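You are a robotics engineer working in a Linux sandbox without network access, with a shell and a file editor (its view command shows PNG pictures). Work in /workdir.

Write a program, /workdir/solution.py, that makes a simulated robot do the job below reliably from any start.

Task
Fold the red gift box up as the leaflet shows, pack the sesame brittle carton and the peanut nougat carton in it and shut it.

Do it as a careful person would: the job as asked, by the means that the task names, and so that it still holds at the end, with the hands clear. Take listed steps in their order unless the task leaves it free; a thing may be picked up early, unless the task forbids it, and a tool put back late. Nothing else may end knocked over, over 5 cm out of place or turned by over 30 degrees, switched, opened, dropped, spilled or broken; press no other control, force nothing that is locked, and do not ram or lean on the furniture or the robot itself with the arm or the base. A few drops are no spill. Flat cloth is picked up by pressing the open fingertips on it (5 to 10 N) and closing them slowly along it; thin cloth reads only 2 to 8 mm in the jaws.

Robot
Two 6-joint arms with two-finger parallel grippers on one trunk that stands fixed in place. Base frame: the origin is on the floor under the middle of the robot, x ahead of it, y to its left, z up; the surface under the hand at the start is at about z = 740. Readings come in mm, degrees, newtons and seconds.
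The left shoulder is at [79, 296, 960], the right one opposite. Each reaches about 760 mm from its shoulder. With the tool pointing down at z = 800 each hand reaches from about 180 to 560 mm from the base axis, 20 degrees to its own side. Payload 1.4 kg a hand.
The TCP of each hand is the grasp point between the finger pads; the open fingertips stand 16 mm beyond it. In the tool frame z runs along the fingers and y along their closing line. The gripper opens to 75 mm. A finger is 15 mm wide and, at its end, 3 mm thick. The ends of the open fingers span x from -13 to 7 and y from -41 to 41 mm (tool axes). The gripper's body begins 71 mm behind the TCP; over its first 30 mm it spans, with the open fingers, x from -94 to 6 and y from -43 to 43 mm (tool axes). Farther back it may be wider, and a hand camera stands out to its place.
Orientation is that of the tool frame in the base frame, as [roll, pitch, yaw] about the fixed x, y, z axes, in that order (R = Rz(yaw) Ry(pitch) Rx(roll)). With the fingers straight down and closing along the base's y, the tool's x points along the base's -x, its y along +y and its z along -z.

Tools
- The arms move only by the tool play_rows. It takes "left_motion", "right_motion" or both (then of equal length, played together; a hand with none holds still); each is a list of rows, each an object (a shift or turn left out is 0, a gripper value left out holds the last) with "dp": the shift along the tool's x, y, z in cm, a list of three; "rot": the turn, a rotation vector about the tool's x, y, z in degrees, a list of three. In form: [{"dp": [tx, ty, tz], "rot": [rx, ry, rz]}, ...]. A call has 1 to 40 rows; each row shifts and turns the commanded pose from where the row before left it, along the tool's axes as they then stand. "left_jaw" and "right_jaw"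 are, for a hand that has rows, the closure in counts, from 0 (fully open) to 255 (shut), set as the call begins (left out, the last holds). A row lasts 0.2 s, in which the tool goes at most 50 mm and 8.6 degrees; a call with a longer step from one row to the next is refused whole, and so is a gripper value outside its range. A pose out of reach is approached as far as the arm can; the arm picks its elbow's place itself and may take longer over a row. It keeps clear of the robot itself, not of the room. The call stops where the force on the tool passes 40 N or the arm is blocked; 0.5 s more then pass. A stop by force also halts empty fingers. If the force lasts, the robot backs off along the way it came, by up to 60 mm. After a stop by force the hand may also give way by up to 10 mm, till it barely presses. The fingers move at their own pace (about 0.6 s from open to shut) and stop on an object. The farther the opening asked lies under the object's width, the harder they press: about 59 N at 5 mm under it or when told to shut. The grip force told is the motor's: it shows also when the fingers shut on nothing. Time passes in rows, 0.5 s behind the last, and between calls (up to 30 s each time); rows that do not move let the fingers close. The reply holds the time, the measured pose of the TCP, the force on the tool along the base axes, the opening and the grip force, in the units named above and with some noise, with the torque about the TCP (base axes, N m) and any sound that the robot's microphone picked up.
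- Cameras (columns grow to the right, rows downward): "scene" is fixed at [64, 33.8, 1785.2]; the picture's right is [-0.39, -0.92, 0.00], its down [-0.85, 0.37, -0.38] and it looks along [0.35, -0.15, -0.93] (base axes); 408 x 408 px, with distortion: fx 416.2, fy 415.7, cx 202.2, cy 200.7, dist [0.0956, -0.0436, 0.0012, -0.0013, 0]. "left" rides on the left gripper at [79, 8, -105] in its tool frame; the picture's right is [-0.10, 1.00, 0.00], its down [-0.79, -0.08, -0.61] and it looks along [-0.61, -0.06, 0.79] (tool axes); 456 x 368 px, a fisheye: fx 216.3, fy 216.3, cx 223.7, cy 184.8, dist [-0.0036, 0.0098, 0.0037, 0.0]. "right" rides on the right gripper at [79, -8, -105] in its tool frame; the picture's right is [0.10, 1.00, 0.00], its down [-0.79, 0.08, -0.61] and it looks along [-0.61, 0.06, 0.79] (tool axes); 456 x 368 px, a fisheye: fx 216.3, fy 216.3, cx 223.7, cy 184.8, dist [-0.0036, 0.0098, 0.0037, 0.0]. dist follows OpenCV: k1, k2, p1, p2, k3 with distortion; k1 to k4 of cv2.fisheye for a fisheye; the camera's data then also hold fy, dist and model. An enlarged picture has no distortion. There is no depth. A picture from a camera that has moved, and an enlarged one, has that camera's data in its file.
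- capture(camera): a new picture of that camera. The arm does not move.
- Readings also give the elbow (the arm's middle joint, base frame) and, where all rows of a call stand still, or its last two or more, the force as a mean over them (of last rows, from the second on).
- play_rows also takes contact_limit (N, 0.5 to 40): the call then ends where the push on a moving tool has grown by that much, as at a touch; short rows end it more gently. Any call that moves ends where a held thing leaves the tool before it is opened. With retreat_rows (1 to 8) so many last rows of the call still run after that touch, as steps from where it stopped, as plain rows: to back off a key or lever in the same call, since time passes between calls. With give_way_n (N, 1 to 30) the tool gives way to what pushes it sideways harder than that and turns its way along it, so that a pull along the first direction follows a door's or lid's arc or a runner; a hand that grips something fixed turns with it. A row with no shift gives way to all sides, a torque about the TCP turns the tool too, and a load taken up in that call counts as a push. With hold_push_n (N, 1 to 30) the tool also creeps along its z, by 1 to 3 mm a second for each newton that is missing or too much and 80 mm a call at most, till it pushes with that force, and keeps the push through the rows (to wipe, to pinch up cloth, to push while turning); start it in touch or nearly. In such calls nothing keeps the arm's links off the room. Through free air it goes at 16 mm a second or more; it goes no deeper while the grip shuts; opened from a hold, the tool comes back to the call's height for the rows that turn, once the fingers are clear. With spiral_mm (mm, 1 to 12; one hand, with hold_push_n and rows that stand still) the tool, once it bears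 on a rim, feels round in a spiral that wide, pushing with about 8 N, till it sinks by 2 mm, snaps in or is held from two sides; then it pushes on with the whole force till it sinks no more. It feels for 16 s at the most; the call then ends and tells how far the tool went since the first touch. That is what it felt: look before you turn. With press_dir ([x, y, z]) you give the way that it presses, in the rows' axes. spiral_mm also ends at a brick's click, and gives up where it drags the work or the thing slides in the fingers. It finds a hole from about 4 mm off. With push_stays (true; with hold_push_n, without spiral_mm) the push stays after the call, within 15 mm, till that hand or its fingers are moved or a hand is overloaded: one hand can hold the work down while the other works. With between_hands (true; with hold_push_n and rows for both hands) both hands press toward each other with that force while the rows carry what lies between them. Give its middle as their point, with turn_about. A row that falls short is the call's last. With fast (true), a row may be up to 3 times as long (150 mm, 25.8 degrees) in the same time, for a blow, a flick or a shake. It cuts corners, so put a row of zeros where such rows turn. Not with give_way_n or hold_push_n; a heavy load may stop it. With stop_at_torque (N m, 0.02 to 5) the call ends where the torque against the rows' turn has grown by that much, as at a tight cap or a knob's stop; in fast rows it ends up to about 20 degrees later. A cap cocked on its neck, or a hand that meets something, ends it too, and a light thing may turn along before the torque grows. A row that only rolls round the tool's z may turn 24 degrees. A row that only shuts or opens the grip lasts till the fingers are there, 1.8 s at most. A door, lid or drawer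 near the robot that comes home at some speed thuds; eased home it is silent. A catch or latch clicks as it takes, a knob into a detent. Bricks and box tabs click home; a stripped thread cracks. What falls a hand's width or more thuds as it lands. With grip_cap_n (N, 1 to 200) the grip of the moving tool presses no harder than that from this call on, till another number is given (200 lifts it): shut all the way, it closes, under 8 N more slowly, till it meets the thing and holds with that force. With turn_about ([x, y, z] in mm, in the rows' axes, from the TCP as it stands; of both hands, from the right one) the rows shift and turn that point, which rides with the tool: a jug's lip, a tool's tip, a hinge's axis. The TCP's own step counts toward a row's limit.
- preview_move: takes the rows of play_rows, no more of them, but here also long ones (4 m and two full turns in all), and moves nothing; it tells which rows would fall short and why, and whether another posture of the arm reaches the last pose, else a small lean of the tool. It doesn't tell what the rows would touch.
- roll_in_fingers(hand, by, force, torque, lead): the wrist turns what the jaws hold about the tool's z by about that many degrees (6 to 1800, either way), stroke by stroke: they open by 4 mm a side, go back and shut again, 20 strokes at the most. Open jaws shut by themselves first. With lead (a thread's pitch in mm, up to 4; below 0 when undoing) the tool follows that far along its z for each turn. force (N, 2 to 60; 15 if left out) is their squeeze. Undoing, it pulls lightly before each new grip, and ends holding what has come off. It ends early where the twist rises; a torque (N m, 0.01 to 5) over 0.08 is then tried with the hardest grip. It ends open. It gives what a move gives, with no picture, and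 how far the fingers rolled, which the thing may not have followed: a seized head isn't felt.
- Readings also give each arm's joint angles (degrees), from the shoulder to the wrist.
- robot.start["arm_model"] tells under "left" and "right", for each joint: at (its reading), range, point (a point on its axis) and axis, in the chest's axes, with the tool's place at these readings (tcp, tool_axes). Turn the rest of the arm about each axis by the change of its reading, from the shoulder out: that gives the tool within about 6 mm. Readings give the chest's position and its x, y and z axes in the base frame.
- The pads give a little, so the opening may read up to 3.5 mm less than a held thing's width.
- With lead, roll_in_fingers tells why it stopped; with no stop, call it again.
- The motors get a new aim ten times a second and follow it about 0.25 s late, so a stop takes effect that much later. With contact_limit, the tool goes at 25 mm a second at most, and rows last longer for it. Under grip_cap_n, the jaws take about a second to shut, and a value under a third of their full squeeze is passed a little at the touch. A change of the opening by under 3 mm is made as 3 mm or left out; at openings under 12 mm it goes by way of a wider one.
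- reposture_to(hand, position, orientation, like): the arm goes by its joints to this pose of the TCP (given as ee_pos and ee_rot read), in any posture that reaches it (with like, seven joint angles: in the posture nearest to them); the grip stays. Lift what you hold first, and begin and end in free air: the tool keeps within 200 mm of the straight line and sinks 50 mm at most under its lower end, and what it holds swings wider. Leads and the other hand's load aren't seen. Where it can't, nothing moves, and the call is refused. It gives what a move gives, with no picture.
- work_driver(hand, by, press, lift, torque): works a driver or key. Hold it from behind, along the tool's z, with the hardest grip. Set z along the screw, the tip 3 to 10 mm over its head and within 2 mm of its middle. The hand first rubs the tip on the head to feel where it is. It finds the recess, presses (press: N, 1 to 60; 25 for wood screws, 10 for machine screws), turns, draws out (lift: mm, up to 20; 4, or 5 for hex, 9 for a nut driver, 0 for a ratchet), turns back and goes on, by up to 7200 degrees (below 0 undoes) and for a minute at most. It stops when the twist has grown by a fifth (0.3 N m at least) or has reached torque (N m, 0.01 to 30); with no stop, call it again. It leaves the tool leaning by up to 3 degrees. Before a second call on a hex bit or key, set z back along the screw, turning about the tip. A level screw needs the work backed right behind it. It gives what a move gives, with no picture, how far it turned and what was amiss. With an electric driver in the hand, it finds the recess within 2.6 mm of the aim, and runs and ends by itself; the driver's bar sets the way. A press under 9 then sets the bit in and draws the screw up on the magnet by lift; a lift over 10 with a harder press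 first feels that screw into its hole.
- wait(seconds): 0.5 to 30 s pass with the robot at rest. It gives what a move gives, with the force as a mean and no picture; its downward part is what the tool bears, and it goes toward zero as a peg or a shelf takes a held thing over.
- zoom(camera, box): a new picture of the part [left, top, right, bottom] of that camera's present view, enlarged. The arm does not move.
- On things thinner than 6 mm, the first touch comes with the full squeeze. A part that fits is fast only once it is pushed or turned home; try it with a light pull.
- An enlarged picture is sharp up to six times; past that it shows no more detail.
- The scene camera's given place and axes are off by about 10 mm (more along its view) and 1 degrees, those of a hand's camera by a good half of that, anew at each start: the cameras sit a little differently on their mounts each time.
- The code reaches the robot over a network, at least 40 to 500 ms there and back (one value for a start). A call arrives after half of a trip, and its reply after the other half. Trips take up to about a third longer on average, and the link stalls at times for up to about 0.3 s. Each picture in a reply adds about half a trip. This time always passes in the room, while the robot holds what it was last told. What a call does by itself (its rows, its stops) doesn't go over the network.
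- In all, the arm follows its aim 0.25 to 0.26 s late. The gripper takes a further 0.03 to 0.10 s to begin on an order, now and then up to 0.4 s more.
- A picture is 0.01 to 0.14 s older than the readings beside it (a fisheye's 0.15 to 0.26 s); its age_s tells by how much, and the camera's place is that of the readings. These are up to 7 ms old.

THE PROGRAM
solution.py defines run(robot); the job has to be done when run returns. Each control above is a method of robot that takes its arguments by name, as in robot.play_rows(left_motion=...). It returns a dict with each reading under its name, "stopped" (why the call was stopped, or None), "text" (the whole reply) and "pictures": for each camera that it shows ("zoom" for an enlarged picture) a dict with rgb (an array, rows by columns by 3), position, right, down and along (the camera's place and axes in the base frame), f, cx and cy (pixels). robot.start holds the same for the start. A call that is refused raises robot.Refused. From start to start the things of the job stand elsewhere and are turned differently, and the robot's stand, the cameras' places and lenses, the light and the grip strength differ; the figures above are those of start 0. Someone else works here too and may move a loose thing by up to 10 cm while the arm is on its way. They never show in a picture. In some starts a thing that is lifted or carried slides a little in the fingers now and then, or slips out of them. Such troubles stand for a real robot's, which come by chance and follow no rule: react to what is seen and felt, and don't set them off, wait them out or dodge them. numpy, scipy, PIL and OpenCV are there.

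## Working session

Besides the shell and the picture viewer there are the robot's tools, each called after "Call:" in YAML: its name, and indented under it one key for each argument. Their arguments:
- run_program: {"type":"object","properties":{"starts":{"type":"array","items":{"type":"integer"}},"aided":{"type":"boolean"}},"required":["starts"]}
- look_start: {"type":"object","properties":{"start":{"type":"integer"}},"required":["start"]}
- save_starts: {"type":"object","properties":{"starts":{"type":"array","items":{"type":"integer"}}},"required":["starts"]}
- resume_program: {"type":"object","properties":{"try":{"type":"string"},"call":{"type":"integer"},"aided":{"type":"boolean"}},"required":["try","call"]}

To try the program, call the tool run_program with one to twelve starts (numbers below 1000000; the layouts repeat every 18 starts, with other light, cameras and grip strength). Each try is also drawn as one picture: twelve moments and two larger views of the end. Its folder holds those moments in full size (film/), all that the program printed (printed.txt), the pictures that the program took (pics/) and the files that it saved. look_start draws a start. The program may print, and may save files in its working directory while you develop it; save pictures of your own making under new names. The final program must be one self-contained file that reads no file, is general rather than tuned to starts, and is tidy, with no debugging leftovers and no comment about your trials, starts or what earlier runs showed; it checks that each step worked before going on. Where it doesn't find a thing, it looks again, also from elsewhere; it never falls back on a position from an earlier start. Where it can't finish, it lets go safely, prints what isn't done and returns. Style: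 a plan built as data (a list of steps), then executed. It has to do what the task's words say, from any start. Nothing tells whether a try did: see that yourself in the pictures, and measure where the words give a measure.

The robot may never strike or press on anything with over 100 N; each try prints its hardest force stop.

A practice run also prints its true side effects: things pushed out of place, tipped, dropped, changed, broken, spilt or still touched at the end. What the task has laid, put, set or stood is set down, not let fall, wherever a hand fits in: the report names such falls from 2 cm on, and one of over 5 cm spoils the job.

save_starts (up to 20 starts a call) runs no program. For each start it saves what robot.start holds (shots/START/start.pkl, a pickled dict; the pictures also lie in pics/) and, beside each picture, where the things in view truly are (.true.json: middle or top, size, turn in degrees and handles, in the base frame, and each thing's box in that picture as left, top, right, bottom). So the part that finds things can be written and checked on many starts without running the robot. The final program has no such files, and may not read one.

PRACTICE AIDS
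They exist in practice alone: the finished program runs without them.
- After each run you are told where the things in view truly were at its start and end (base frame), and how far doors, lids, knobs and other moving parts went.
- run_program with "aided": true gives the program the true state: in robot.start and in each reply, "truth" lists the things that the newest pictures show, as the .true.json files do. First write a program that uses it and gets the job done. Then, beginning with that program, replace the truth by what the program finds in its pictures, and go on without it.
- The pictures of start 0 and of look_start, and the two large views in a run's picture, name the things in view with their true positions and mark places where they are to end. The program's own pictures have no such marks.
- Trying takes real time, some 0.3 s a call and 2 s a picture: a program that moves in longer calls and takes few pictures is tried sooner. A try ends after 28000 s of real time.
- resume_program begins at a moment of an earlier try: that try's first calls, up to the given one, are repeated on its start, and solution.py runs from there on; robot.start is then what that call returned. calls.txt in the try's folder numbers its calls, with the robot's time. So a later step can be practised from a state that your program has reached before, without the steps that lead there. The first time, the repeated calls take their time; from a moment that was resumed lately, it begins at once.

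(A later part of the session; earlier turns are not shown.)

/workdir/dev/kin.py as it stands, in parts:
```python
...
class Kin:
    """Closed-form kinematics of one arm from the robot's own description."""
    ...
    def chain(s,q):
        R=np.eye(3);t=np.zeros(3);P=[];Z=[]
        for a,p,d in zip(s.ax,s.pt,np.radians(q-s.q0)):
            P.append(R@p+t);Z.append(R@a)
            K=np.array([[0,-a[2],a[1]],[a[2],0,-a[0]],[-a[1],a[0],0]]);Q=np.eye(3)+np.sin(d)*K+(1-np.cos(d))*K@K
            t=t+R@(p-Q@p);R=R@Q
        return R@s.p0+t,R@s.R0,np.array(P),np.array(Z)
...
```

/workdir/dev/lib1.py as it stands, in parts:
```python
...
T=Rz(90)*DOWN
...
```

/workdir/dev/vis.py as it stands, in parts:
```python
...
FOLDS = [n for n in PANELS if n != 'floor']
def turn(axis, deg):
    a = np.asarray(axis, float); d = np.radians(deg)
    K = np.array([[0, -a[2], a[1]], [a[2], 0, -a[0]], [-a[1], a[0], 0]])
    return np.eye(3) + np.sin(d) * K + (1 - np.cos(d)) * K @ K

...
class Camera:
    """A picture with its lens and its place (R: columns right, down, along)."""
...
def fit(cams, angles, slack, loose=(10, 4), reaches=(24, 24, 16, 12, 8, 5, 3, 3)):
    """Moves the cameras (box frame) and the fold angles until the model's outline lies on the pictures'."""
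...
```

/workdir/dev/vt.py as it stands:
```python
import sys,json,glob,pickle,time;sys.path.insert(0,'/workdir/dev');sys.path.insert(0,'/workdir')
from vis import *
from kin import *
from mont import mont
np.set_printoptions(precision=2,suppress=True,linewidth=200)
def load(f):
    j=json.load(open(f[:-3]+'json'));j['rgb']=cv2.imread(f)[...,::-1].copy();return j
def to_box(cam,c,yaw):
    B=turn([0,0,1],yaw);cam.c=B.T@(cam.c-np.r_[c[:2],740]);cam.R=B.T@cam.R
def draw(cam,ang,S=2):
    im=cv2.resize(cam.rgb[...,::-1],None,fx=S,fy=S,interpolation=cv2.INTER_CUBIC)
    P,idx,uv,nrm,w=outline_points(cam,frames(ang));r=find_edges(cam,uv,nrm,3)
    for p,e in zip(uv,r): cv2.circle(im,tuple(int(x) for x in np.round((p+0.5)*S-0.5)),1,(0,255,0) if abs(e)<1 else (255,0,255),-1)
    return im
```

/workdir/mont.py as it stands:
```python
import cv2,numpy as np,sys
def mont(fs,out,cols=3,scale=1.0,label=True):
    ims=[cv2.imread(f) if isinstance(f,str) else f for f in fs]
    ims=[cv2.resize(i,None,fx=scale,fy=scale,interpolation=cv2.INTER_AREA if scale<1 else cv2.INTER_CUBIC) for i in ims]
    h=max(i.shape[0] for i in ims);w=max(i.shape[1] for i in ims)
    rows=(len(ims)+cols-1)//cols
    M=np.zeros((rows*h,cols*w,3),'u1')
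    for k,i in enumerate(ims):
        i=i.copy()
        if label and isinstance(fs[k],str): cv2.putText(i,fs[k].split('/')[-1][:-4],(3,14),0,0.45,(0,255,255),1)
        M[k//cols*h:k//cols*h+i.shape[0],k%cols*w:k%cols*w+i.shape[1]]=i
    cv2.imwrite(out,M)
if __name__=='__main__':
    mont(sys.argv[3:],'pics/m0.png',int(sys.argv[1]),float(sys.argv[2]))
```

View /workdir/pics/m0.png

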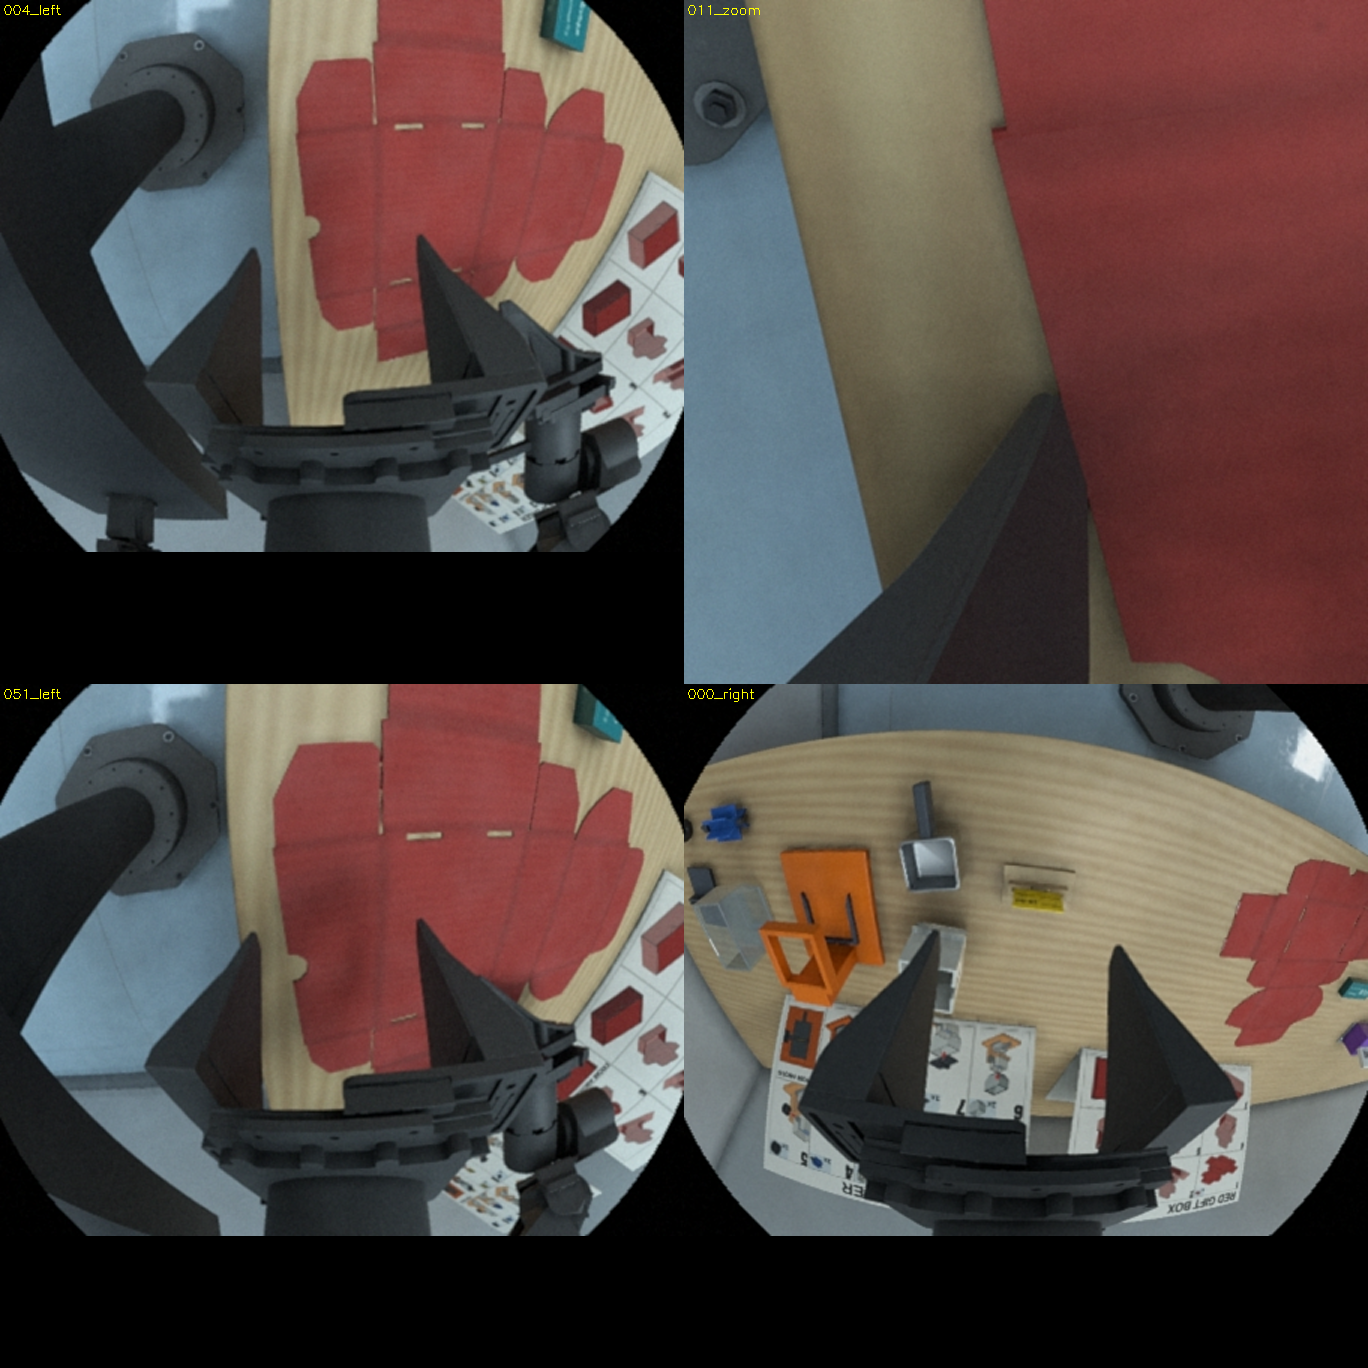

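```bash
cd /workdir; cat dev/e6.py | head -40; ls runs/009_start14 runs/009_start14/pics; cat runs/009_start14/solution.py | sed -n '/^def run/,$p'; python3 -c "
import pickle
d=pickle.load(open('runs/009_start14/log.pkl','rb'))
print(type(d),len(d))
L,m=d
print(m)
print(len(L),L[0].keys(),L[0]['r'].keys())
"; cat runs/009_start14/calls.txt | head -20
```

```text
def run(robot):
    g=Rig(robot)
    RR=Ry(48)*T
    g.repo('right',g.w([20,35,80],RR))
    x=-45
    g.repo('left',g.w([x,-125,100],Rx(-15)*Rz(-90)*T))
    g.go(left=[g.des['left']],right=[g.des['right']],left_jaw=255,right_jaw=255,hold=3)
    g.snap('left')
    hold=lambda f:g.w([20,35,-2],RR,(0,-f*0.6,-20))
    g.go(right=[g.w([20,35,15],RR)]);g.go(right=[g.w([20,35,-2],RR),hold(0)],step=4);g.show('right')
    for lean,N in [(0,6),(0,10),(6,6),(6,10),(12,6),(12,10),(20,10)]:
        RL=Rx(-lean)*Rz(-90)*T
        g.go(left=[g.w([x,-122,45],RL),g.w([x,-122,12],RL)],right=[hold(0)])
        g.go(left=[g.w([x,-122,-1],RL),g.w([x,-122,-1],RL,(0,0,-2)),g.w([x,-110,-1],RL,(0,N,-2))],right=[hold(0),hold(0),hold(N)],step=4,hold=1)
        p,R=g.meas('left');c,B=g.box0;p0=B.inv().apply(p+R.apply(TIP)-c)
        def arc(t,r,f): 
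            t=np.radians(t);return g.w(p0+[0,r-r*np.cos(t),r*np.sin(t)],RL,(0,f*np.cos(t),1.0))
        out=[]
        for t in (5,10,15,20,25,30):
            g.go(left=[arc(t,57,N)],step=3);p,R=g.meas('left')
            out.append('%.1f/%.0f'%(g.truth['front wall']['now'],(B.inv().apply(p+R.apply(TIP)-c)-p0)[2]))
            if t>=10 and g.truth['front wall']['now']<1: break
        g.go(left=[g.w([x,-130,40],RL)],right=[hold(0)])
        print(lean,N,p0,out,'rest',g.truth['front wall']['now'],g.truth['red gift box']['centre'])
        if g.truth['front wall']['now']>3: break
    g.snap('left')
runs/009_start14:
calls.txt
film
film.png
log.pkl
pics
printed.txt
solution.py

runs/009_start14/pics:
000_left.json
000_left.png
000_right.json
000_right.png
000_scene.json
000_scene.png
005_left.json
005_left.png
011_left.json
011_left.png
017_left.json
017_left.png
023_left.json
023_left.png
029_left.json
029_left.png
035_left.json
035_left.png
041_left.json
041_left.png
047_left.json
047_left.png
053_left.json
053_left.png
059_left.json
059_left.png
066_left.json
066_left.png
072_left.json
072_left.png
080_right.json
080_right.png
086_right.json
086_right.png
092_right.json
092_right.png
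098_right.json
098_right.png
104_right.json
104_right.png
110_right.json
110_right.png
116_right.json
116_right.png
122_right.json
122_right.png
127_right.json
127_right.png
133_right.json
133_right.png
139_right.json
139_right.png
145_right.json
145_right.png
def run(robot):
    g=Rig(robot);g.box0=g.box();c,B=g.box0
    d=robot.start
    K={h:Kin(d['arm_model'][h],np.array(d['chest position']),d['chest axes']) for h in('left','right')}
    rng=np.random.default_rng(0)
    T=Rz(90)*DOWN
    for h,sg in(('left',1),('right',-1)):
        home=np.array([330,sg*330,950.]),DOWN
        g.repo(h,*home)
    for h,sg in(('left',1),('right',-1)):
        k=K[h]
        for n in range(12):
            while True:
                p=np.r_[rng.uniform(280,480),rng.uniform(-80,200)*sg,rng.uniform(840,900)]
                R=Rot.from_rotvec(np.r_[rng.normal(0,0.25,2),0])*Rz(rng.uniform(-70,70)-sg*30)*DOWN
                q,e=k.ik(p,R.as_matrix())
                if e<0.1 and np.minimum(q-k.lim[:,0],k.lim[:,1]-q).min()>10 and q[2]>30: break
            g.go(**{h:[(p,R)]},hold=2,**{h+'_jaw':255 if n%2 else 0})
            g.snap(h);LOG[-1]['pic']=h
            for m in range(3):
                q=q+rng.choice([-1,1],6)*np.array([1.5,3,2.5,3,3,3])
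                p,R,_,_=k.chain(q)
                g.go(**{h:[(p,Rot.from_matrix(R))]},step=8)
        g.go(**{h:[(np.array([330,sg*330,950.]),DOWN)]})
    pickle.dump((LOG,d['arm_model']),open('log.pkl','wb'))
<class 'tuple'> 2
{'left': {'at': [8.24, 3.19, 0.0, 108.05, 68.89, 89.49, 8.27], 'range': [[-148.0, 173.0], [-88.0, 118.0], [0.0, 0.0], [2.0, 175.0], [-88.0, 88.0], [2.0, 178.0], [-118.0, 118.0]], 'point': [[60.0, 300.0, -40.9], [79.8, 297.1, 0.0], [79.8, 297.1, 0.0], [94.3, 295.0, 263.6], [341.8, 259.2, 230.8], [380.8, 253.5, 156.7], [341.6, 258.9, 121.5]], 'axis': [[0.0, 0.0, -1.0], [0.1433, 0.9897, 0.0], [0.0, 0.0, 0.0], [0.1433, 0.9897, 0.0], [0.1433, 0.9897, 0.0], [0.9897, -0.1433, -0.0023], [0.0035, 0.0086, 1.0]], 'slides': [False, False, False, False, False, False, False], 'tcp': [297.1, 257.8, -9.4], 'tool_axes': [[-1.0, -0.0004, 0.0035], [-0.0005, 1.0, -0.0085], [-0.0035, -0.0086, -1.0]]}, 'right': {'at': [-23.19, 25.13, 0.0, 80.1, 73.74, 91.31, -22.99], 'range': [[-148.0, 173.0], [-88.0, 118.0], [0.0, 0.0], [2.0, 175.0], [-88.0, 88.0], [2.0, 178.0], [-118.0, 118.0]], 'point': [[60.0, -300.0, -40.9], [78.4, -307.9, 0.0], [78.4, -307.9, 0.0], [181.5, -352.0, 239.0], [413.2, -451.3, 232.5], [450.7, -467.4, 159.3], [414.7, -452.9, 123.3]], 'axis': [[0.0, 0.0, 1.0], [0.3938, 0.9192, 0.0], [0.0, 0.0, 0.0], [0.3938, 0.9192, 0.0], [0.3938, 0.9192, 0.0], [-0.919, 0.3938, -0.0179], [0.0075, -0.028, -0.9996]], 'slides': [False, False, False, False, False, False, False], 'tcp': [371.7, -456.4, -8.0], 'tool_axes': [[-1.0, 0.0037, -0.0076], [0.0039, 0.9996, -0.028], [0.0075, -0.028, -0.9996]]}}
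100 dict_keys(['kind', 'r', 'cmd']) dict_keys(['stopped', 'clock', 'left_ee_pos', 'left_ee_rot', 'left_force', 'left_ft_torque', 'left_opening', 'left_grip_force', 'left_joint angles', 'left_elbow', 'right_ee_pos', 'right_ee_rot', 'right_force', 'right_ft_torque', 'right_opening', 'right_grip_force', 'right_joint angles', 'right_elbow', 'chest position', 'chest axes', 'truth'])
1 1.0 s reposture_to
2 2.1 s reposture_to
3 6.2 s play_rows
4 6.3 s capture
5 8.2 s play_rows
6 9.3 s play_rows
7 11.1 s play_rows
8 16.0 s play_rows
9 16.1 s capture
10 17.7 s play_rows
11 19.2 s play_rows
12 20.1 s play_rows
13 22.8 s play_rows
14 23.0 s capture
15 24.3 s play_rows
16 25.6 s play_rows
17 26.9 s play_rows
18 29.5 s play_rows
19 29.7 s capture
20 31.2 s play_rows
```

```bash
cd /workdir; cat > dev/armfit.py <<'E'
from vt import *
from scipy.optimize import least_squares
def data(run):
    L,m=pickle.load(open(run+'/log.pkl','rb'))
    fs=sorted(f for f in glob.glob(run+'/pics/*.png') if not f.split('/')[-1].startswith('000') and ('left' in f or 'right' in f))
    P=[l for l in L if l.get('pic') in('left','right')]
    assert len(P)==len(fs)
    tr=[t for l in L for t in l['r']['truth'] if t['name']=='red gift box'][0]
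    out=[]
    for l,f in zip(P,fs):
        h=l['pic'];r=l['r'];cam=Camera(load(f));c0,R0=cam.c.copy(),cam.R.copy()
        to_box(cam,tr['centre'],tr['yaw'])
        o=fit([cam],{},{n:0.5 for n in FOLDS},loose=(20,6),reaches=(30,30,24,24,16,12,8,5,3,3))
        B=turn([0,0,1],tr['yaw'])
        if o is None: continue
        out.append(dict(h=h,q=np.array(r[h+'_joint angles'])[Kin.IDX],p=np.array(r[h+'_ee_pos']),R=Rot.from_euler('xyz',r[h+'_ee_rot'],degrees=True).as_matrix(),c0=c0,R0=R0,cb=cam.c,Rb=cam.R,cov=o['cov'][-6:,-6:],good=o['good'],total=o['total'],rms=o['rms'],f=f,r=r,l=l))
    K={h:Kin(m[h],np.array(L[0]['r']['chest position']),L[0]['r']['chest axes']) for h in('left','right')}
    return out,K,tr
if __name__=='__main__':
  for run in sys.argv[1:]:
    D,K,tr=data(run)
    pickle.dump((D,K,tr),open(run+'/fit.pkl','wb'))
    B=turn([0,0,1],tr['yaw'])
    for d in D:
        c=B@d['cb']+np.r_[tr['centre'][:2],740];R=B@d['Rb']
        p,Rk,_,_=K[d['h']].chain(d['q'])
        print(d['h'],d['good'],d['total'],'%.2f'%d['rms'],d['q'].round(0),'dc',c-d['c0'],'dR',np.degrees(Rot.from_matrix(R@d['R0'].T).as_rotvec()),'fk',p-d['p'],np.sqrt(np.diag(d['cov']))[:3])
E
cd dev; python3 armfit.py ../runs/009_start14 ../runs/009_start1
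```

```text
left 245 282 0.16 [38. 45. 71. 58. 95. 66.] dc [-7.02 -5.98  3.45] dR [-1.36 -2.35  1.71] fk [-0.06 -0.46  0.22] [1.59 1.1  0.92]
left 188 236 0.11 [ 34.  28.  98.  69.  87. -62.] dc [-5.37 -4.04  6.56] dR [-0.05 -2.77  1.16] fk [ 0.1  -0.02 -0.09] [1.08 1.94 1.23]
left 244 289 0.14 [ 37.  25.  99.  54. 117. -18.] dc [-12.38  -5.93   3.19] dR [-1.19 -2.66  1.64] fk [-0.45  0.09 -0.21] [1.49 1.93 1.79]
left 210 292 0.12 [ 19.  22. 112.  46.  71. -18.] dc [-6.82 -1.9   4.36] dR [ 0.23 -1.82  1.26] fk [ 0.21  0.16 -0.13] [1.07 1.31 1.83]
left 242 289 0.11 [  2.  18. 122.  41.  59.  31.] dc [-6.37 -1.14  4.23] dR [ 0.53 -1.53  1.08] fk [ 0.2  -0.3  -0.25] [1.28 1.49 2.01]
left 266 291 0.17 [34. 22. 99. 42. 94. 34.] dc [-9.13 -5.85  3.78] dR [-1.29 -2.02  1.74] fk [-0.21  0.41 -0.1 ] [1.63 1.28 1.51]
left 233 290 0.12 [ 31.  -8. 133.  34.  93. -37.] dc [-10.74  -2.39   5.76] dR [-1.05 -1.96  1.55] fk [ 0.11 -0.05  0.2 ] [1.45 1.85 2.59]
left 206 287 0.12 [ 30.  17. 118.  46.  88.  59.] dc [-6.64 -7.02  3.69] dR [-0.53 -2.7   1.45] fk [-0.2  -0.27 -0.1 ] [2.25 1.28 2.17]
left 191 243 0.16 [ 21.  22. 109.  45.  96.  37.] dc [-6.57 -7.06  5.11] dR [-0.77 -2.27  1.41] fk [0.52 0.14 0.02] [1.18 1.59 2.29]
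left 149 288 0.14 [ 30.  22. 116.  30.  58.  43.] dc [-6.77  0.01  2.08] dR [-0.39 -1.68  1.41] fk [ 0.27 -0.04 -0.22] [2.38 1.66 2.44]
left 184 208 0.08 [22. 48. 59. 74. 98. 27.] dc [-8.46 -8.61  2.07] dR [-0.58 -2.62  1.5 ] fk [-0.25  0.29 -0.7 ] [1.5  2.77 1.69]
left 252 275 0.17 [ 44.  28.  99.  29. 103.  78.] dc [-8.45 -5.79  5.68] dR [-1.86 -1.96  1.52] fk [-0.05 -0.12 -0.4 ] [1.72 0.95 1.16]
right 269 291 0.17 [27. 27. 89. 52. 83. 14.] dc [ 0.55 -2.32 -8.62] dR [ 0.08 -1.11  0.73] fk [0.15 0.33 0.38] [1.45 1.46 1.66]
right 199 200 0.17 [ 43.  27. 114.   6.  61.  22.] dc [ 2.62  2.65 -9.67] dR [ 0.15 -1.47  0.29] fk [-0.39 -0.12 -0.33] [3.29 0.69 2.18]
right 193 289 0.12 [ 49.  21. 114.  49. 114. -44.] dc [ 5.54  0.06 -5.5 ] dR [0.41 0.23 0.61] fk [-0.28 -0.1  -0.41] [2.3 2.2 2.7]
right 159 291 0.12 [ 33.  26. 100.  66. 104. -48.] dc [ 2.39  1.31 -8.05] dR [ 0.82 -0.65  0.71] fk [-0.03 -0.31 -0.07] [2.34 2.93 3.27]
right 212 288 0.13 [ 16.  24. 108.  54.  48.  -6.] dc [-1.65  4.   -9.25] dR [ 0.36 -1.68  0.59] fk [ 0.23 -0.09  0.1 ] [1.53 1.5  2.22]
right 250 285 0.18 [32. 37. 86. 44. 96.  5.] dc [ 3.02 -2.97 -7.19] dR [ 0.17 -0.64  0.82] fk [ 0.08 -0.21 -0.02] [0.87 1.03 1.09]
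right 243 291 0.15 [ 32.  15. 112.  51.  71. -40.] dc [ 3.43  2.58 -7.42] dR [ 0.49 -0.93  0.6 ] fk [0.36 0.24 0.02] [1.13 1.16 1.78]
right 175 288 0.16 [ 30.  20. 110.  49.  78.  18.] dc [ 0.07 -0.8  -8.93] dR [ 0.5  -1.06  0.94] fk [-0.32  0.07 -0.31] [1.97 1.36 2.41]
right 209 290 0.12 [ 41.  25. 105.  43.  89.  -9.] dc [ 3.85 -1.13 -7.73] dR [ 0.48 -0.52  0.78] fk [ 0.01 -0.31 -0.14] [1.15 1.01 2.4 ]
right 192 247 0.19 [33. 61. 44. 68. 66. 26.] dc [ -2.99   1.34 -10.75] dR [ 0.11 -1.3   0.75] fk [ 0.07  0.24 -0.09] [2.03 1.86 0.89]
right 250 292 0.15 [21. 43. 79. 60. 76.  2.] dc [-0.84  0.11 -9.07] dR [ 0.32 -1.01  0.89] fk [-0.13 -0.23 -0.14] [0.88 1.17 1.26]
right 212 293 0.09 [ 32.  35.  84.  62. 103. -42.] dc [ 3.47 -0.08 -7.11] dR [ 0.43 -0.26  0.68] fk [-0.37 -0.07 -0.42] [1.4  1.89 1.4 ]
left 163 171 0.10 [38. 45. 71. 58. 95. 66.] dc [6.9  3.39 3.36] dR [ 5.43  4.11 -0.3 ] fk [-0.14 -0.25  0.27] [1.89 2.19 0.71]
left 180 294 0.06 [ 34.  28.  98.  69.  87. -62.] dc [18.23 10.02 14.66] dR [ 3.82  4.45 -0.56] fk [-0.13 -0.01 -0.01] [1.35 2.11 1.86]
left 228 294 0.08 [ 37.  26.  99.  55. 118. -18.] dc [10.5   7.3  16.66] dR [ 4.58  4.62 -0.58] fk [ 0.03 -0.14  0.24] [1.28 2.05 1.64]
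left 202 299 0.10 [ 19.  22. 112.  46.  71. -18.] dc [ 5.86  6.52 16.47] dR [ 2.86  5.19 -0.42] fk [-0.05  0.   -0.16] [0.94 1.61 1.77]
left 235 249 0.11 [  2.  18. 122.  40.  59.  31.] dc [11.89 -6.71 16.29] dR [ 1.53  5.95 -0.43] fk [ 0.04 -0.02  0.33] [0.93 1.87 1.47]
left 182 183 0.08 [34. 22. 99. 43. 93. 34.] dc [1.97 6.23 6.87] dR [4.91 4.5  0.03] fk [-0.49  0.03 -0.11] [1.66 2.64 2.39]
left 237 298 0.11 [ 31.  -7. 133.  34.  93. -37.] dc [ 4.97 13.2   6.1 ] dR [ 3.85  4.99 -0.35] fk [-0.24  0.01 -0.31] [1.22 2.16 2.  ]
left 183 183 0.07 [ 30.  17. 118.  46.  88.  59.] dc [ 9.   -3.12  8.83] dR [ 4.54  4.5  -0.69] fk [-0.12 -0.03 -0.21] [1.15 2.48 1.49]
left 140 140 0.06 [ 21.  23. 108.  45.  96.  37.] dc [ 3.65 -4.34 11.48] dR [ 3.49  5.1  -0.52] fk [ 0.49 -0.4   0.19] [1.22 2.95 2.4 ]
left 227 297 0.08 [ 31.  22. 115.  30.  58.  43.] dc [12.04  3.99 11.71] dR [4.79 4.78 0.08] fk [-0.33  0.25 -0.31] [1.1  1.63 0.92]
left 141 141 0.08 [22. 48. 59. 74. 98. 27.] dc [ 1.45 -3.14 14.13] dR [ 3.54  4.98 -0.59] fk [ 0.29  0.24 -0.19] [1.57 4.3  1.9 ]
left 159 162 0.06 [ 44.  28. 100.  28. 103.  78.] dc [ 6.67  5.74 -8.47] dR [6.25 4.13 0.09] fk [ 0.19 -0.11 -0.09] [2.14 2.11 1.05]
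right 215 215 0.08 [28. 27. 89. 53. 84. 14.] dc [-12.2   -9.8    1.82] dR [-1.05 -0.34  1.95] fk [-0.13 -0.17 -0.29] [2.18 2.1  1.27]
right 141 141 0.05 [ 42.  27. 113.   6.  60.  22.] dc [ -6.32 -15.32  -5.12] dR [-1.27 -1.59  1.42] fk [-0.18 -0.27 -0.25] [1.66 1.97 1.92]
right 169 296 0.05 [ 49.  21. 114.  49. 114. -44.] dc [  4.23 -12.31   7.74] dR [-0.79  0.99  1.88] fk [-0.22 -0.01 -0.09] [2.34 2.42 0.92]
right 207 293 0.07 [ 33.  25. 100.  66. 104. -48.] dc [  2.38 -10.81   7.59] dR [0.3  0.53 2.03] fk [-0.28  0.04 -0.32] [1.65 2.19 1.25]
right 251 291 0.07 [ 16.  24. 108.  54.  49.  -6.] dc [-10.24  -9.56   2.01] dR [ 0.16 -1.65  1.48] fk [-0.08  0.34 -0.12] [0.97 1.48 1.04]
right 164 170 0.05 [32. 36. 86. 44. 96.  5.] dc [-10.09 -12.08   1.55] dR [-1.24  0.21  1.92] fk [0.43 0.32 0.2 ] [1.81 2.15 1.65]
right 256 279 0.10 [ 33.  15. 113.  50.  71. -40.] dc [  0.82 -15.66  -0.12] dR [ 0.1  -0.89  1.67] fk [ 0.19  0.09 -0.05] [0.8 1.5 0.8]
right 246 294 0.10 [ 29.  20. 110.  49.  78.  18.] dc [-11.65  -6.99   4.77] dR [-0.45 -0.52  2.27] fk [-0.08 -0.26 -0.03] [1.34 1.49 1.11]
right 217 255 0.09 [ 41.  25. 105.  44.  89.  -8.] dc [ -5.22 -14.79   3.33] dR [-0.82 -0.13  1.91] fk [ 0.21 -0.32 -0.38] [1.3  1.62 0.73]
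right 158 158 0.04 [34. 60. 46. 66. 65. 26.] dc [-10.6  -10.54   1.78] dR [-0.45 -0.96  2.12] fk [-0.17  0.3   0.33] [2.06 2.47 0.86]
right 216 240 0.07 [22. 43. 79. 60. 77.  2.] dc [-10.38  -9.24   4.53] dR [-0.2  -0.32  2.11] fk [-0.11  0.24 -0.08] [1.26 1.32 1.15]
right 248 294 0.08 [ 32.  36.  84.  63. 102. -42.] dc [ -0.18 -14.31   5.98] dR [-0.25  0.63  1.98] fk [-0.17 -0.25 -0.05] [1.12 1.77 1.13]
```

```bash
cd /workdir/dev; cat > armfit2.py <<'E'
from vt import *
from scipy.optimize import least_squares
def grav(K,q):
    p,R,P,Z=K.chain(q)
    # point masses: (position, mass, first joint index that does not carry it)
    pts=[((P[1]+P[2])/2,1.3,2),((P[2]+P[3])/2,1.0,3),(P[4],0.45,4),(P[5],0.4,5),(p+R@np.array([-40,0,-110.]),0.7,6),(p+R@np.array([60,0,-115.]),0.15,6)]
    t=np.zeros(6)
    for c,m,n in pts:
        t[:n]+=np.cross(Z[:n],c-P[:n])@np.array([0,0,-9.81*m])/1000
    return t
def true_cam(K,d,dq,mount):
    p0,R0,_,_=K.chain(d['q']);p1,R1,_,_=K.chain(d['q']+dq)
    Q=R1@R0.T;c=p1+Q@(d['c0']-p0);R=Q@d['R0']
    return c+R@mount[:3],R@Rot.from_rotvec(np.radians(mount[3:])).as_matrix()
for run in sys.argv[1:]:
    D,K,tr=pickle.load(open(run+'/fit.pkl','rb'))
    for d in D: d['tau']=grav(K[d['h']],d['q']);d['W']=np.linalg.cholesky(np.linalg.inv(d['cov']*0.2**2+np.diag([.2]*3+[.05]*3)**2)).T
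    for mode in range(3):
        def res(x,raw=False):
            B=turn([0,0,1],tr['yaw']+x[0]);c0=np.r_[np.array(tr['centre'][:2])+x[1:3],740];out=[]
            for d in D:
                y=x[3:27] if d['h']=='left' else x[27:51]
                dq=y[:6]+(mode>0)*y[12:18]*d['tau']/np.array([5,5,5,1,1,1])+(mode>1)*y[18:24]*np.tanh(d['tau']/0.05)
                c,R=true_cam(K[d['h']],d,dq,y[6:12]);c=B.T@(c-c0);R=B.T@R
                e=np.r_[d['cb']-c,np.degrees(Rot.from_matrix(d['Rb']@R.T).as_rotvec())]
                if raw:
                    tip=R@(d['R0'].T@(d['p']-d['c0']));e[:3]+=np.cross(np.radians(e[3:]),tip)
                out.append(e if raw else d['W']@e)
            if raw: return np.array(out)
            pr=np.r_[0.3,0.3,0.3,([1.5]*6+[6]*3+[.6]*3+[1]*6+[.5]*6)*2]
            return np.r_[np.concatenate(out),x/pr]
        s=least_squares(res,np.zeros(51));x=s.x;e=res(x,True)
        print(run,mode,'cost',round(s.cost),'box',x[:3],'rms',np.sqrt((e**2).mean(0)))
        for y in(x[3:27],x[27:51]): print('   off',y[:6],'mount',y[6:12],'flex',y[12:18],'lash',y[18:24])
    print(np.c_[e,[d['tau'] for d in D]])
E
python3 armfit2.py ../runs/009_start14 ../runs/009_start1
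```

```text
../runs/009_start14 0 cost 838 box [-0.41  3.7  -1.14] rms [1.36 0.95 0.94 0.28 0.14 0.16]
   off [ 0.75 -0.41  1.02 -2.78  0.8   1.66] mount [ 0.86  4.1  -8.79  0.01 -0.11 -0.24] flex [-0. -0.  0.  0. -0. -0.] lash [-0.  0. -0. -0.  0. -0.]
   off [-0.22  0.4  -0.39 -0.44 -0.14 -0.56] mount [-2.27 -4.04  4.79 -0.34 -0.11 -0.25] flex [0. 0. 0. 0. 0. 0.] lash [0. 0. 0. 0. 0. 0.]
../runs/009_start14 1 cost 578 box [-0.38  2.34 -0.78] rms [1.16 0.93 0.71 0.23 0.17 0.12]
   off [ 0.92 -2.02  0.6  -2.67  0.97  1.8 ] mount [ 1.08  3.47 -6.98  0.21 -0.19 -0.42] flex [-0.    0.51  0.84  0.1   0.71  0.58] lash [-0. -0.  0. -0. -0. -0.]
   off [-0.01 -0.4  -0.86 -0.12  0.16 -0.33] mount [-2.75 -5.21  6.88 -0.54  0.14 -0.06] flex [-0.    0.19  0.62  0.34  0.49  3.42] lash [0. 0. 0. 0. 0. 0.]
../runs/009_start14 2 cost 560 box [-0.38  2.28 -0.84] rms [1.15 0.91 0.7  0.23 0.17 0.12]
   off [ 0.93 -1.88  0.49 -2.68  1.01  1.83] mount [ 1.04  3.43 -6.91  0.23 -0.25 -0.45] flex [-0.    0.54  0.88 -0.12  0.53  1.18] lash [ 0.   -0.21  0.05  0.2   0.07 -0.05]
   off [-0.01 -0.34 -1.04 -0.09  0.15 -0.33] mount [-2.77 -5.23  6.97 -0.55  0.13 -0.07] flex [0.   0.16 0.93 0.42 0.36 2.56] lash [ 0.   -0.04 -0.12 -0.07  0.03  0.1 ]
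[[-1.16  0.21 -0.09  0.23 -0.3   0.19  0.   11.79  5.62  0.3   0.11 -0.01]
 [ 0.98 -0.37 -1.12  0.33 -0.07  0.    0.    8.68  4.62 -0.41 -0.13 -0.05]
 [-0.65 -0.72  0.27  0.18  0.27  0.16  0.    8.84  5.12  0.03 -0.33  0.08]
 [ 0.33 -0.71 -0.38  0.16 -0.01 -0.    0.    7.99  4.74  0.01  0.14 -0.05]
 [-0.34 -0.16  0.93 -0.17 -0.1  -0.1   0.    7.02  4.41  0.01  0.39 -0.08]
 [ 0.23 -0.2   0.29  0.17  0.05  0.19  0.    8.98  5.76  0.56  0.06 -0.02]
 [ 1.12 -0.52  1.29  0.16  0.23 -0.07  0.    4.57  5.75  0.69 -0.13  0.05]
 [ 1.56 -0.87 -0.17  0.03  0.19 -0.04  0.    7.23  4.68  0.04  0.17  0.  ]
 [ 1.18 -0.52  1.07 -0.27 -0.16 -0.11  0.    8.31  4.99  0.16  0.05  0.01]
 [-0.65  1.38 -1.66  0.3  -0.04  0.1   0.    8.17  4.9   0.39  0.42 -0.1 ]
 [ 0.13 -2.55  0.45  0.32 -0.16  0.02  0.   11.84  5.43 -0.   -0.01  0.02]
 [-0.32  0.55 -0.91  0.02  0.25  0.1   0.    9.92  5.89  0.89  0.03 -0.06]
 [ 0.6  -0.74  0.28  0.25 -0.03 -0.11  0.    9.61  5.66  0.35  0.11 -0.03]
 [ 1.14  1.78 -1.36  0.44 -0.07 -0.25  0.    9.25  5.36  0.98  0.29 -0.11]
 [-0.11 -0.07  0.38 -0.33 -0.38 -0.11  0.    7.66  4.6  -0.07 -0.36  0.04]
 [-3.03  0.08 -0.54  0.37 -0.06 -0.07  0.    8.5   4.76 -0.3  -0.27  0.  ]
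 [-1.87 -1.07 -0.02  0.24  0.04 -0.1   0.    8.17  4.66 -0.16  0.38 -0.12]
 [ 0.88 -0.23  0.32  0.01 -0.05  0.02  0.   10.77  5.58  0.42 -0.05  0.02]
 [ 0.29  1.12  0.    0.18 -0.25 -0.27  0.    7.33  5.08  0.1   0.09 -0.04]
 [-1.74 -0.58 -0.07 -0.07  0.21  0.08  0.    7.85  4.89  0.03  0.17 -0.03]
 [ 0.81  0.12 -0.21 -0.18 -0.1  -0.05  0.    8.76  5.08  0.21 -0.01 -0.  ]
 [-1.03 -0.64 -0.3   0.26 -0.03 -0.03  0.   13.25  5.66  0.22  0.32 -0.08]
 [-1.63 -1.2   0.09  0.07  0.06  0.02  0.   11.01  5.09 -0.07  0.14 -0.04]
 [-0.57 -0.24  0.1  -0.01 -0.23 -0.09  0.   10.24  5.25  0.   -0.25  0.03]]
../runs/009_start1 0 cost 2105 box [ 2.27 -7.94  6.41] rms [2.17 1.3  1.36 0.27 0.17 0.13]
   off [-1.97  1.6  -1.44  6.56  0.75  0.2 ] mount [-4.22 -3.07 -7.68 -0.56  0.12  0.56] flex [ 0.  0.  0. -0.  0. -0.] lash [ 0.  0. -0. -0.  0. -0.]
   off [ 1.35  0.5   0.03 -0.04 -0.51 -2.49] mount [  2.65  -6.11 -13.53   0.16  -0.43  -0.98] flex [0. 0. 0. 0. 0. 0.] lash [0. 0. 0. 0. 0. 0.]
../runs/009_start1 1 cost 1687 box [ 2.13 -7.34  5.63] rms [1.98 1.35 1.03 0.2  0.15 0.1 ]
   off [-1.86  2.31 -2.79  6.87  0.9   0.37] mount [-3.86 -4.53 -6.49 -0.55 -0.12  0.58] flex [-0.   -0.34  0.67  0.83  0.26  0.77] lash [-0.  0. -0. -0. -0. -0.]
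   off [ 1.2   0.3   0.57  0.46 -0.32 -2.47] mount [  2.72  -7.61 -12.09  -0.06  -0.3   -0.88] flex [ 0.    0.09 -0.89  0.75  0.23  3.25] lash [0. 0. 0. 0. 0. 0.]
../runs/009_start1 2 cost 1680 box [ 2.14 -7.33  5.62] rms [1.98 1.35 1.02 0.2  0.15 0.1 ]
   off [-1.86  2.08 -2.54  6.87  0.91  0.38] mount [-3.87 -4.55 -6.5  -0.54 -0.13  0.58] flex [-0.   -0.34  0.7   0.75  0.19  0.27] lash [-0.    0.23 -0.28  0.05  0.03  0.05]
   off [ 1.2   0.33  0.42  0.51 -0.34 -2.47] mount [  2.74  -7.65 -12.05  -0.09  -0.33  -0.89] flex [ 0.    0.07 -0.83  0.79 -0.05  1.96] lash [ 0.    0.04  0.05 -0.03  0.06  0.16]
[[-1.19  2.14  0.84  0.11  0.11  0.07  0.   11.79  5.61  0.3   0.11 -0.01]
 [ 1.6   2.33  0.3   0.01  0.34  0.02  0.    8.71  4.62 -0.41 -0.12 -0.05]
 [-0.56  0.86  1.16 -0.29  0.33  0.1   0.    8.87  5.11  0.01 -0.33  0.08]
 [ 0.9   0.    0.37  0.02  0.01 -0.08  0.    8.02  4.72  0.01  0.14 -0.05]
 [ 3.71 -3.28 -0.21  0.01 -0.2  -0.05  0.    7.01  4.4   0.01  0.39 -0.08]
 [-1.41  0.46  0.17  0.25 -0.03  0.17  0.    9.    5.77  0.55  0.06 -0.02]
 [ 1.03  0.76 -2.6   0.48 -0.32 -0.13  0.    4.62  5.72  0.66 -0.13  0.04]
 [ 1.14 -0.76  0.33  0.33 -0.04 -0.14  0.    7.27  4.67  0.03  0.17  0.  ]
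 [ 3.81 -2.2   1.12  0.26 -0.21 -0.08  0.    8.36  5.01  0.16  0.05  0.01]
 [-3.84  1.95 -0.62  0.03  0.17  0.16  0.    8.21  4.89  0.39  0.42 -0.09]
 [ 3.5  -2.44  2.34  0.01  0.07 -0.04  0.   11.83  5.43 -0.   -0.01  0.02]
 [-2.23  1.29 -1.99  0.17  0.07  0.    0.    9.89  5.88  0.89  0.03 -0.06]
 [ 0.4  -0.34 -0.09  0.24  0.08 -0.05  0.    9.6   5.66  0.35  0.11 -0.03]
 [ 2.85  1.27 -0.58  0.06  0.09  0.16  0.    9.26  5.36  0.97  0.29 -0.11]
 [ 1.49  0.6  -0.95 -0.12 -0.03 -0.01  0.    7.67  4.59 -0.08 -0.36  0.04]
 [-1.96  0.71  0.52  0.19  0.02 -0.02  0.    8.49  4.77 -0.29 -0.27  0.  ]
 [-1.52 -0.29  1.21 -0.21 -0.09  0.04  0.    8.15  4.63 -0.17  0.38 -0.12]
 [ 0.41  0.65  0.13  0.16  0.2   0.13  0.   10.73  5.58  0.42 -0.05  0.02]
 [ 0.74  0.61 -0.55 -0.14 -0.18 -0.16  0.    7.29  5.08  0.1   0.09 -0.04]
 [-0.83 -0.08  0.35  0.32  0.03  0.13  0.    7.85  4.91  0.03  0.17 -0.04]
 [ 1.46  0.01 -0.05 -0.04 -0.04 -0.07  0.    8.78  5.07  0.19 -0.02 -0.  ]
 [-0.47 -1.03 -0.42  0.09  0.01  0.1   0.   13.19  5.68  0.24  0.32 -0.08]
 [-2.06 -0.07  0.98 -0.08  0.07 -0.02  0.   11.02  5.1  -0.07  0.15 -0.04]
 [-0.33 -0.13 -0.05 -0.14  0.03 -0.02  0.   10.27  5.24 -0.02 -0.25  0.02]]
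```

```bash
cd /workdir/dev; cat > armfit3.py <<'E'
from vt import *
from scipy.optimize import least_squares
exec(open('armfit2.py').read().split('for run in')[0])
def rv(v): return Rot.from_rotvec(np.radians(v)).as_matrix()
for run in sys.argv[1:]:
    D,K,tr=pickle.load(open(run+'/fit.pkl','rb'))
    for d in D: d['tau']=grav(K[d['h']],d['q']);d['W']=np.linalg.cholesky(np.linalg.inv(d['cov']*0.2**2+np.diag([.2]*3+[.05]*3)**2)).T
    for h in('left','right'):
      E=[d for d in D if d['h']==h];k=K[h];B=turn([0,0,1],tr['yaw']);c0=np.r_[tr['centre'][:2],740]
      for mode in ['','b','bf','bfl','bfs','bfk']:
        def res(y,raw=False):
            out=[]
            for d in E:
                dq=y[:6]+('f' in mode)*y[12:18]*d['tau']/np.array([5,5,5,1,1,1])+('s' in mode)*y[30:36]*(d['q']-k.q0)/50
                c,R=true_cam(k,d,dq,y[6:12])
                _,_,P,Z=k.chain(d['q'])
                if 'l' in mode: c=c+sum(y[24+i]*(P[i+1]-P[i])/np.linalg.norm(P[i+1]-P[i]) for i in range(5))
                if 'k' in mode:
                    for i in range(5):
                        a=np.cross(Z[i],Z[i+1]) if i not in(1,2) else (P[i+1]-P[i]);a=a/np.linalg.norm(a);Q=rv(a*y[36+i]);c=P[i+1]+Q@(c-P[i+1]);R=Q@R
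                if 'b' in mode: Q=rv(y[21:24]);c=k.pt[0]+Q@(c-k.pt[0])+y[18:21];R=Q@R
                c=B.T@(c-c0);R=B.T@R
                e=np.r_[d['cb']-c,np.degrees(Rot.from_matrix(d['Rb']@R.T).as_rotvec())]
                if raw:
                    tip=R@(d['R0'].T@(d['p']-d['c0']));e[:3]+=np.cross(np.radians(e[3:]),tip)
                out.append(e if raw else d['W']@e)
            if raw: return np.array(out)
            pr=np.r_[[3]*6+[6]*3+[.6]*3+[1]*6+[10]*3+[1]*3+[3]*6+[1]*6+[1]*5]
            return np.r_[np.concatenate(out),y/pr]
        s=least_squares(res,np.zeros(41));y=s.x;e=res(y,True)
        print(h,mode,'cost',round(s.cost),'rms',np.sqrt((e**2).mean(0)))
        if mode in('b','bf'): print('   off',y[:6],'mount',y[6:12],'flex',y[12:18],'base',y[18:24])
E
python3 armfit3.py ../runs/009_start14 ../runs/009_start1
```

```text
left  cost 740 rms [1.6  1.64 1.61 0.38 0.2  0.2 ]
left b cost 246 rms [1.03 0.66 0.77 0.17 0.17 0.14]
   off [-0.05  0.44  0.44 -2.53  0.55  1.54] mount [ 1.35  4.58 -8.81  0.17 -0.19 -0.07] flex [-0.  0.  0. -0. -0.  0.] base [-8.69 -3.08 -1.86 -0.04 -0.8   0.01]
left bf cost 133 rms [0.75 0.59 0.65 0.16 0.15 0.11]
   off [ 0.11 -0.7   0.43 -2.48  0.79  1.65] mount [ 1.61  3.8  -7.39  0.43 -0.28 -0.2 ] flex [ 0.    0.46  0.5   0.2   1.35 -0.46] base [-6.52 -3.77 -2.2  -0.4  -1.1  -0.01]
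left bfl cost 101 rms [0.61 0.43 0.56 0.12 0.09 0.12]
left bfs cost 78 rms [0.57 0.4  0.49 0.13 0.11 0.09]
left bfk cost 126 rms [0.77 0.62 0.58 0.18 0.15 0.09]
right  cost 353 rms [1.39 0.93 0.71 0.3  0.15 0.18]
right b cost 241 rms [1.24 0.66 0.47 0.2  0.17 0.15]
   off [-0.27  0.69 -0.17 -0.55 -0.39 -1.23] mount [-2.31 -4.19  3.27 -0.26 -0.22 -0.04] flex [ 0.  0.  0. -0. -0.  0.] base [-2.33  3.04 -1.11 -0.04 -0.57 -0.03]
right bf cost 151 rms [1.01 0.64 0.41 0.19 0.1  0.1 ]
   off [-0.13 -0.94  0.18  0.02  0.05 -1.02] mount [-2.67 -5.19  4.89 -0.31  0.07  0.13] flex [-0.    0.43 -0.03  0.43  0.86  1.65] base [ 0.06  3.92 -4.18  0.23 -0.63 -0.01]
right bfl cost 114 rms [0.96 0.49 0.32 0.16 0.09 0.09]
right bfs cost 120 rms [0.96 0.49 0.35 0.17 0.09 0.08]
right bfk cost 121 rms [0.92 0.46 0.4  0.17 0.09 0.1 ]
left  cost 4553 rms [5.39 3.65 4.23 0.58 0.35 0.21]
left b cost 341 rms [1.33 0.95 0.76 0.27 0.18 0.15]
   off [ 0.02  0.35  0.39  7.03  0.49 -0.4 ] mount [ -3.46  -1.72 -11.78  -0.68   0.24   0.23] flex [-0.  0.  0. -0.  0.  0.] base [30.4  -5.27 -9.96 -0.09 -1.06 -0.  ]
left bf cost 174 rms [0.99 1.   0.47 0.28 0.13 0.08]
   off [ 0.12 -0.91  0.59  6.87  0.86 -0.25] mount [ -3.5   -2.27 -10.21  -0.35   0.05   0.14] flex [-0.    0.59  0.19  0.68  1.2  -0.75] base [31.87 -5.88 -9.29 -0.51 -1.23 -0.01]
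left bfl cost 124 rms [0.69 0.71 0.54 0.18 0.07 0.09]
left bfs cost 127 rms [0.72 0.8  0.39 0.17 0.09 0.1 ]
left bfk cost 168 rms [0.97 1.   0.41 0.28 0.13 0.09]
right  cost 398 rms [1.55 0.73 0.72 0.24 0.14 0.16]
right b cost 236 rms [1.11 0.71 0.36 0.19 0.16 0.15]
   off [-0.71  0.81  0.44 -0.04 -1.   -2.76] mount [  3.16  -6.46 -13.84   0.01  -0.63  -0.63] flex [-0.  0.  0.  0.  0. -0.] base [ 1.    3.1  -0.77 -0.21 -0.88 -0.08]
right bf cost 146 rms [0.91 0.72 0.35 0.18 0.13 0.1 ]
   off [-0.58 -0.71  1.15  0.45 -0.7  -2.59] mount [  3.08  -7.52 -12.1   -0.03  -0.47  -0.49] flex [-0.    0.48 -0.37  0.46  0.86  1.89] base [ 3.56  3.75 -2.99  0.09 -1.03 -0.06]
right bfl cost 112 rms [0.75 0.5  0.3  0.13 0.06 0.09]
right bfs cost 115 rms [0.8  0.54 0.31 0.14 0.1  0.11]
right bfk cost 130 rms [0.85 0.64 0.34 0.17 0.12 0.11]
```

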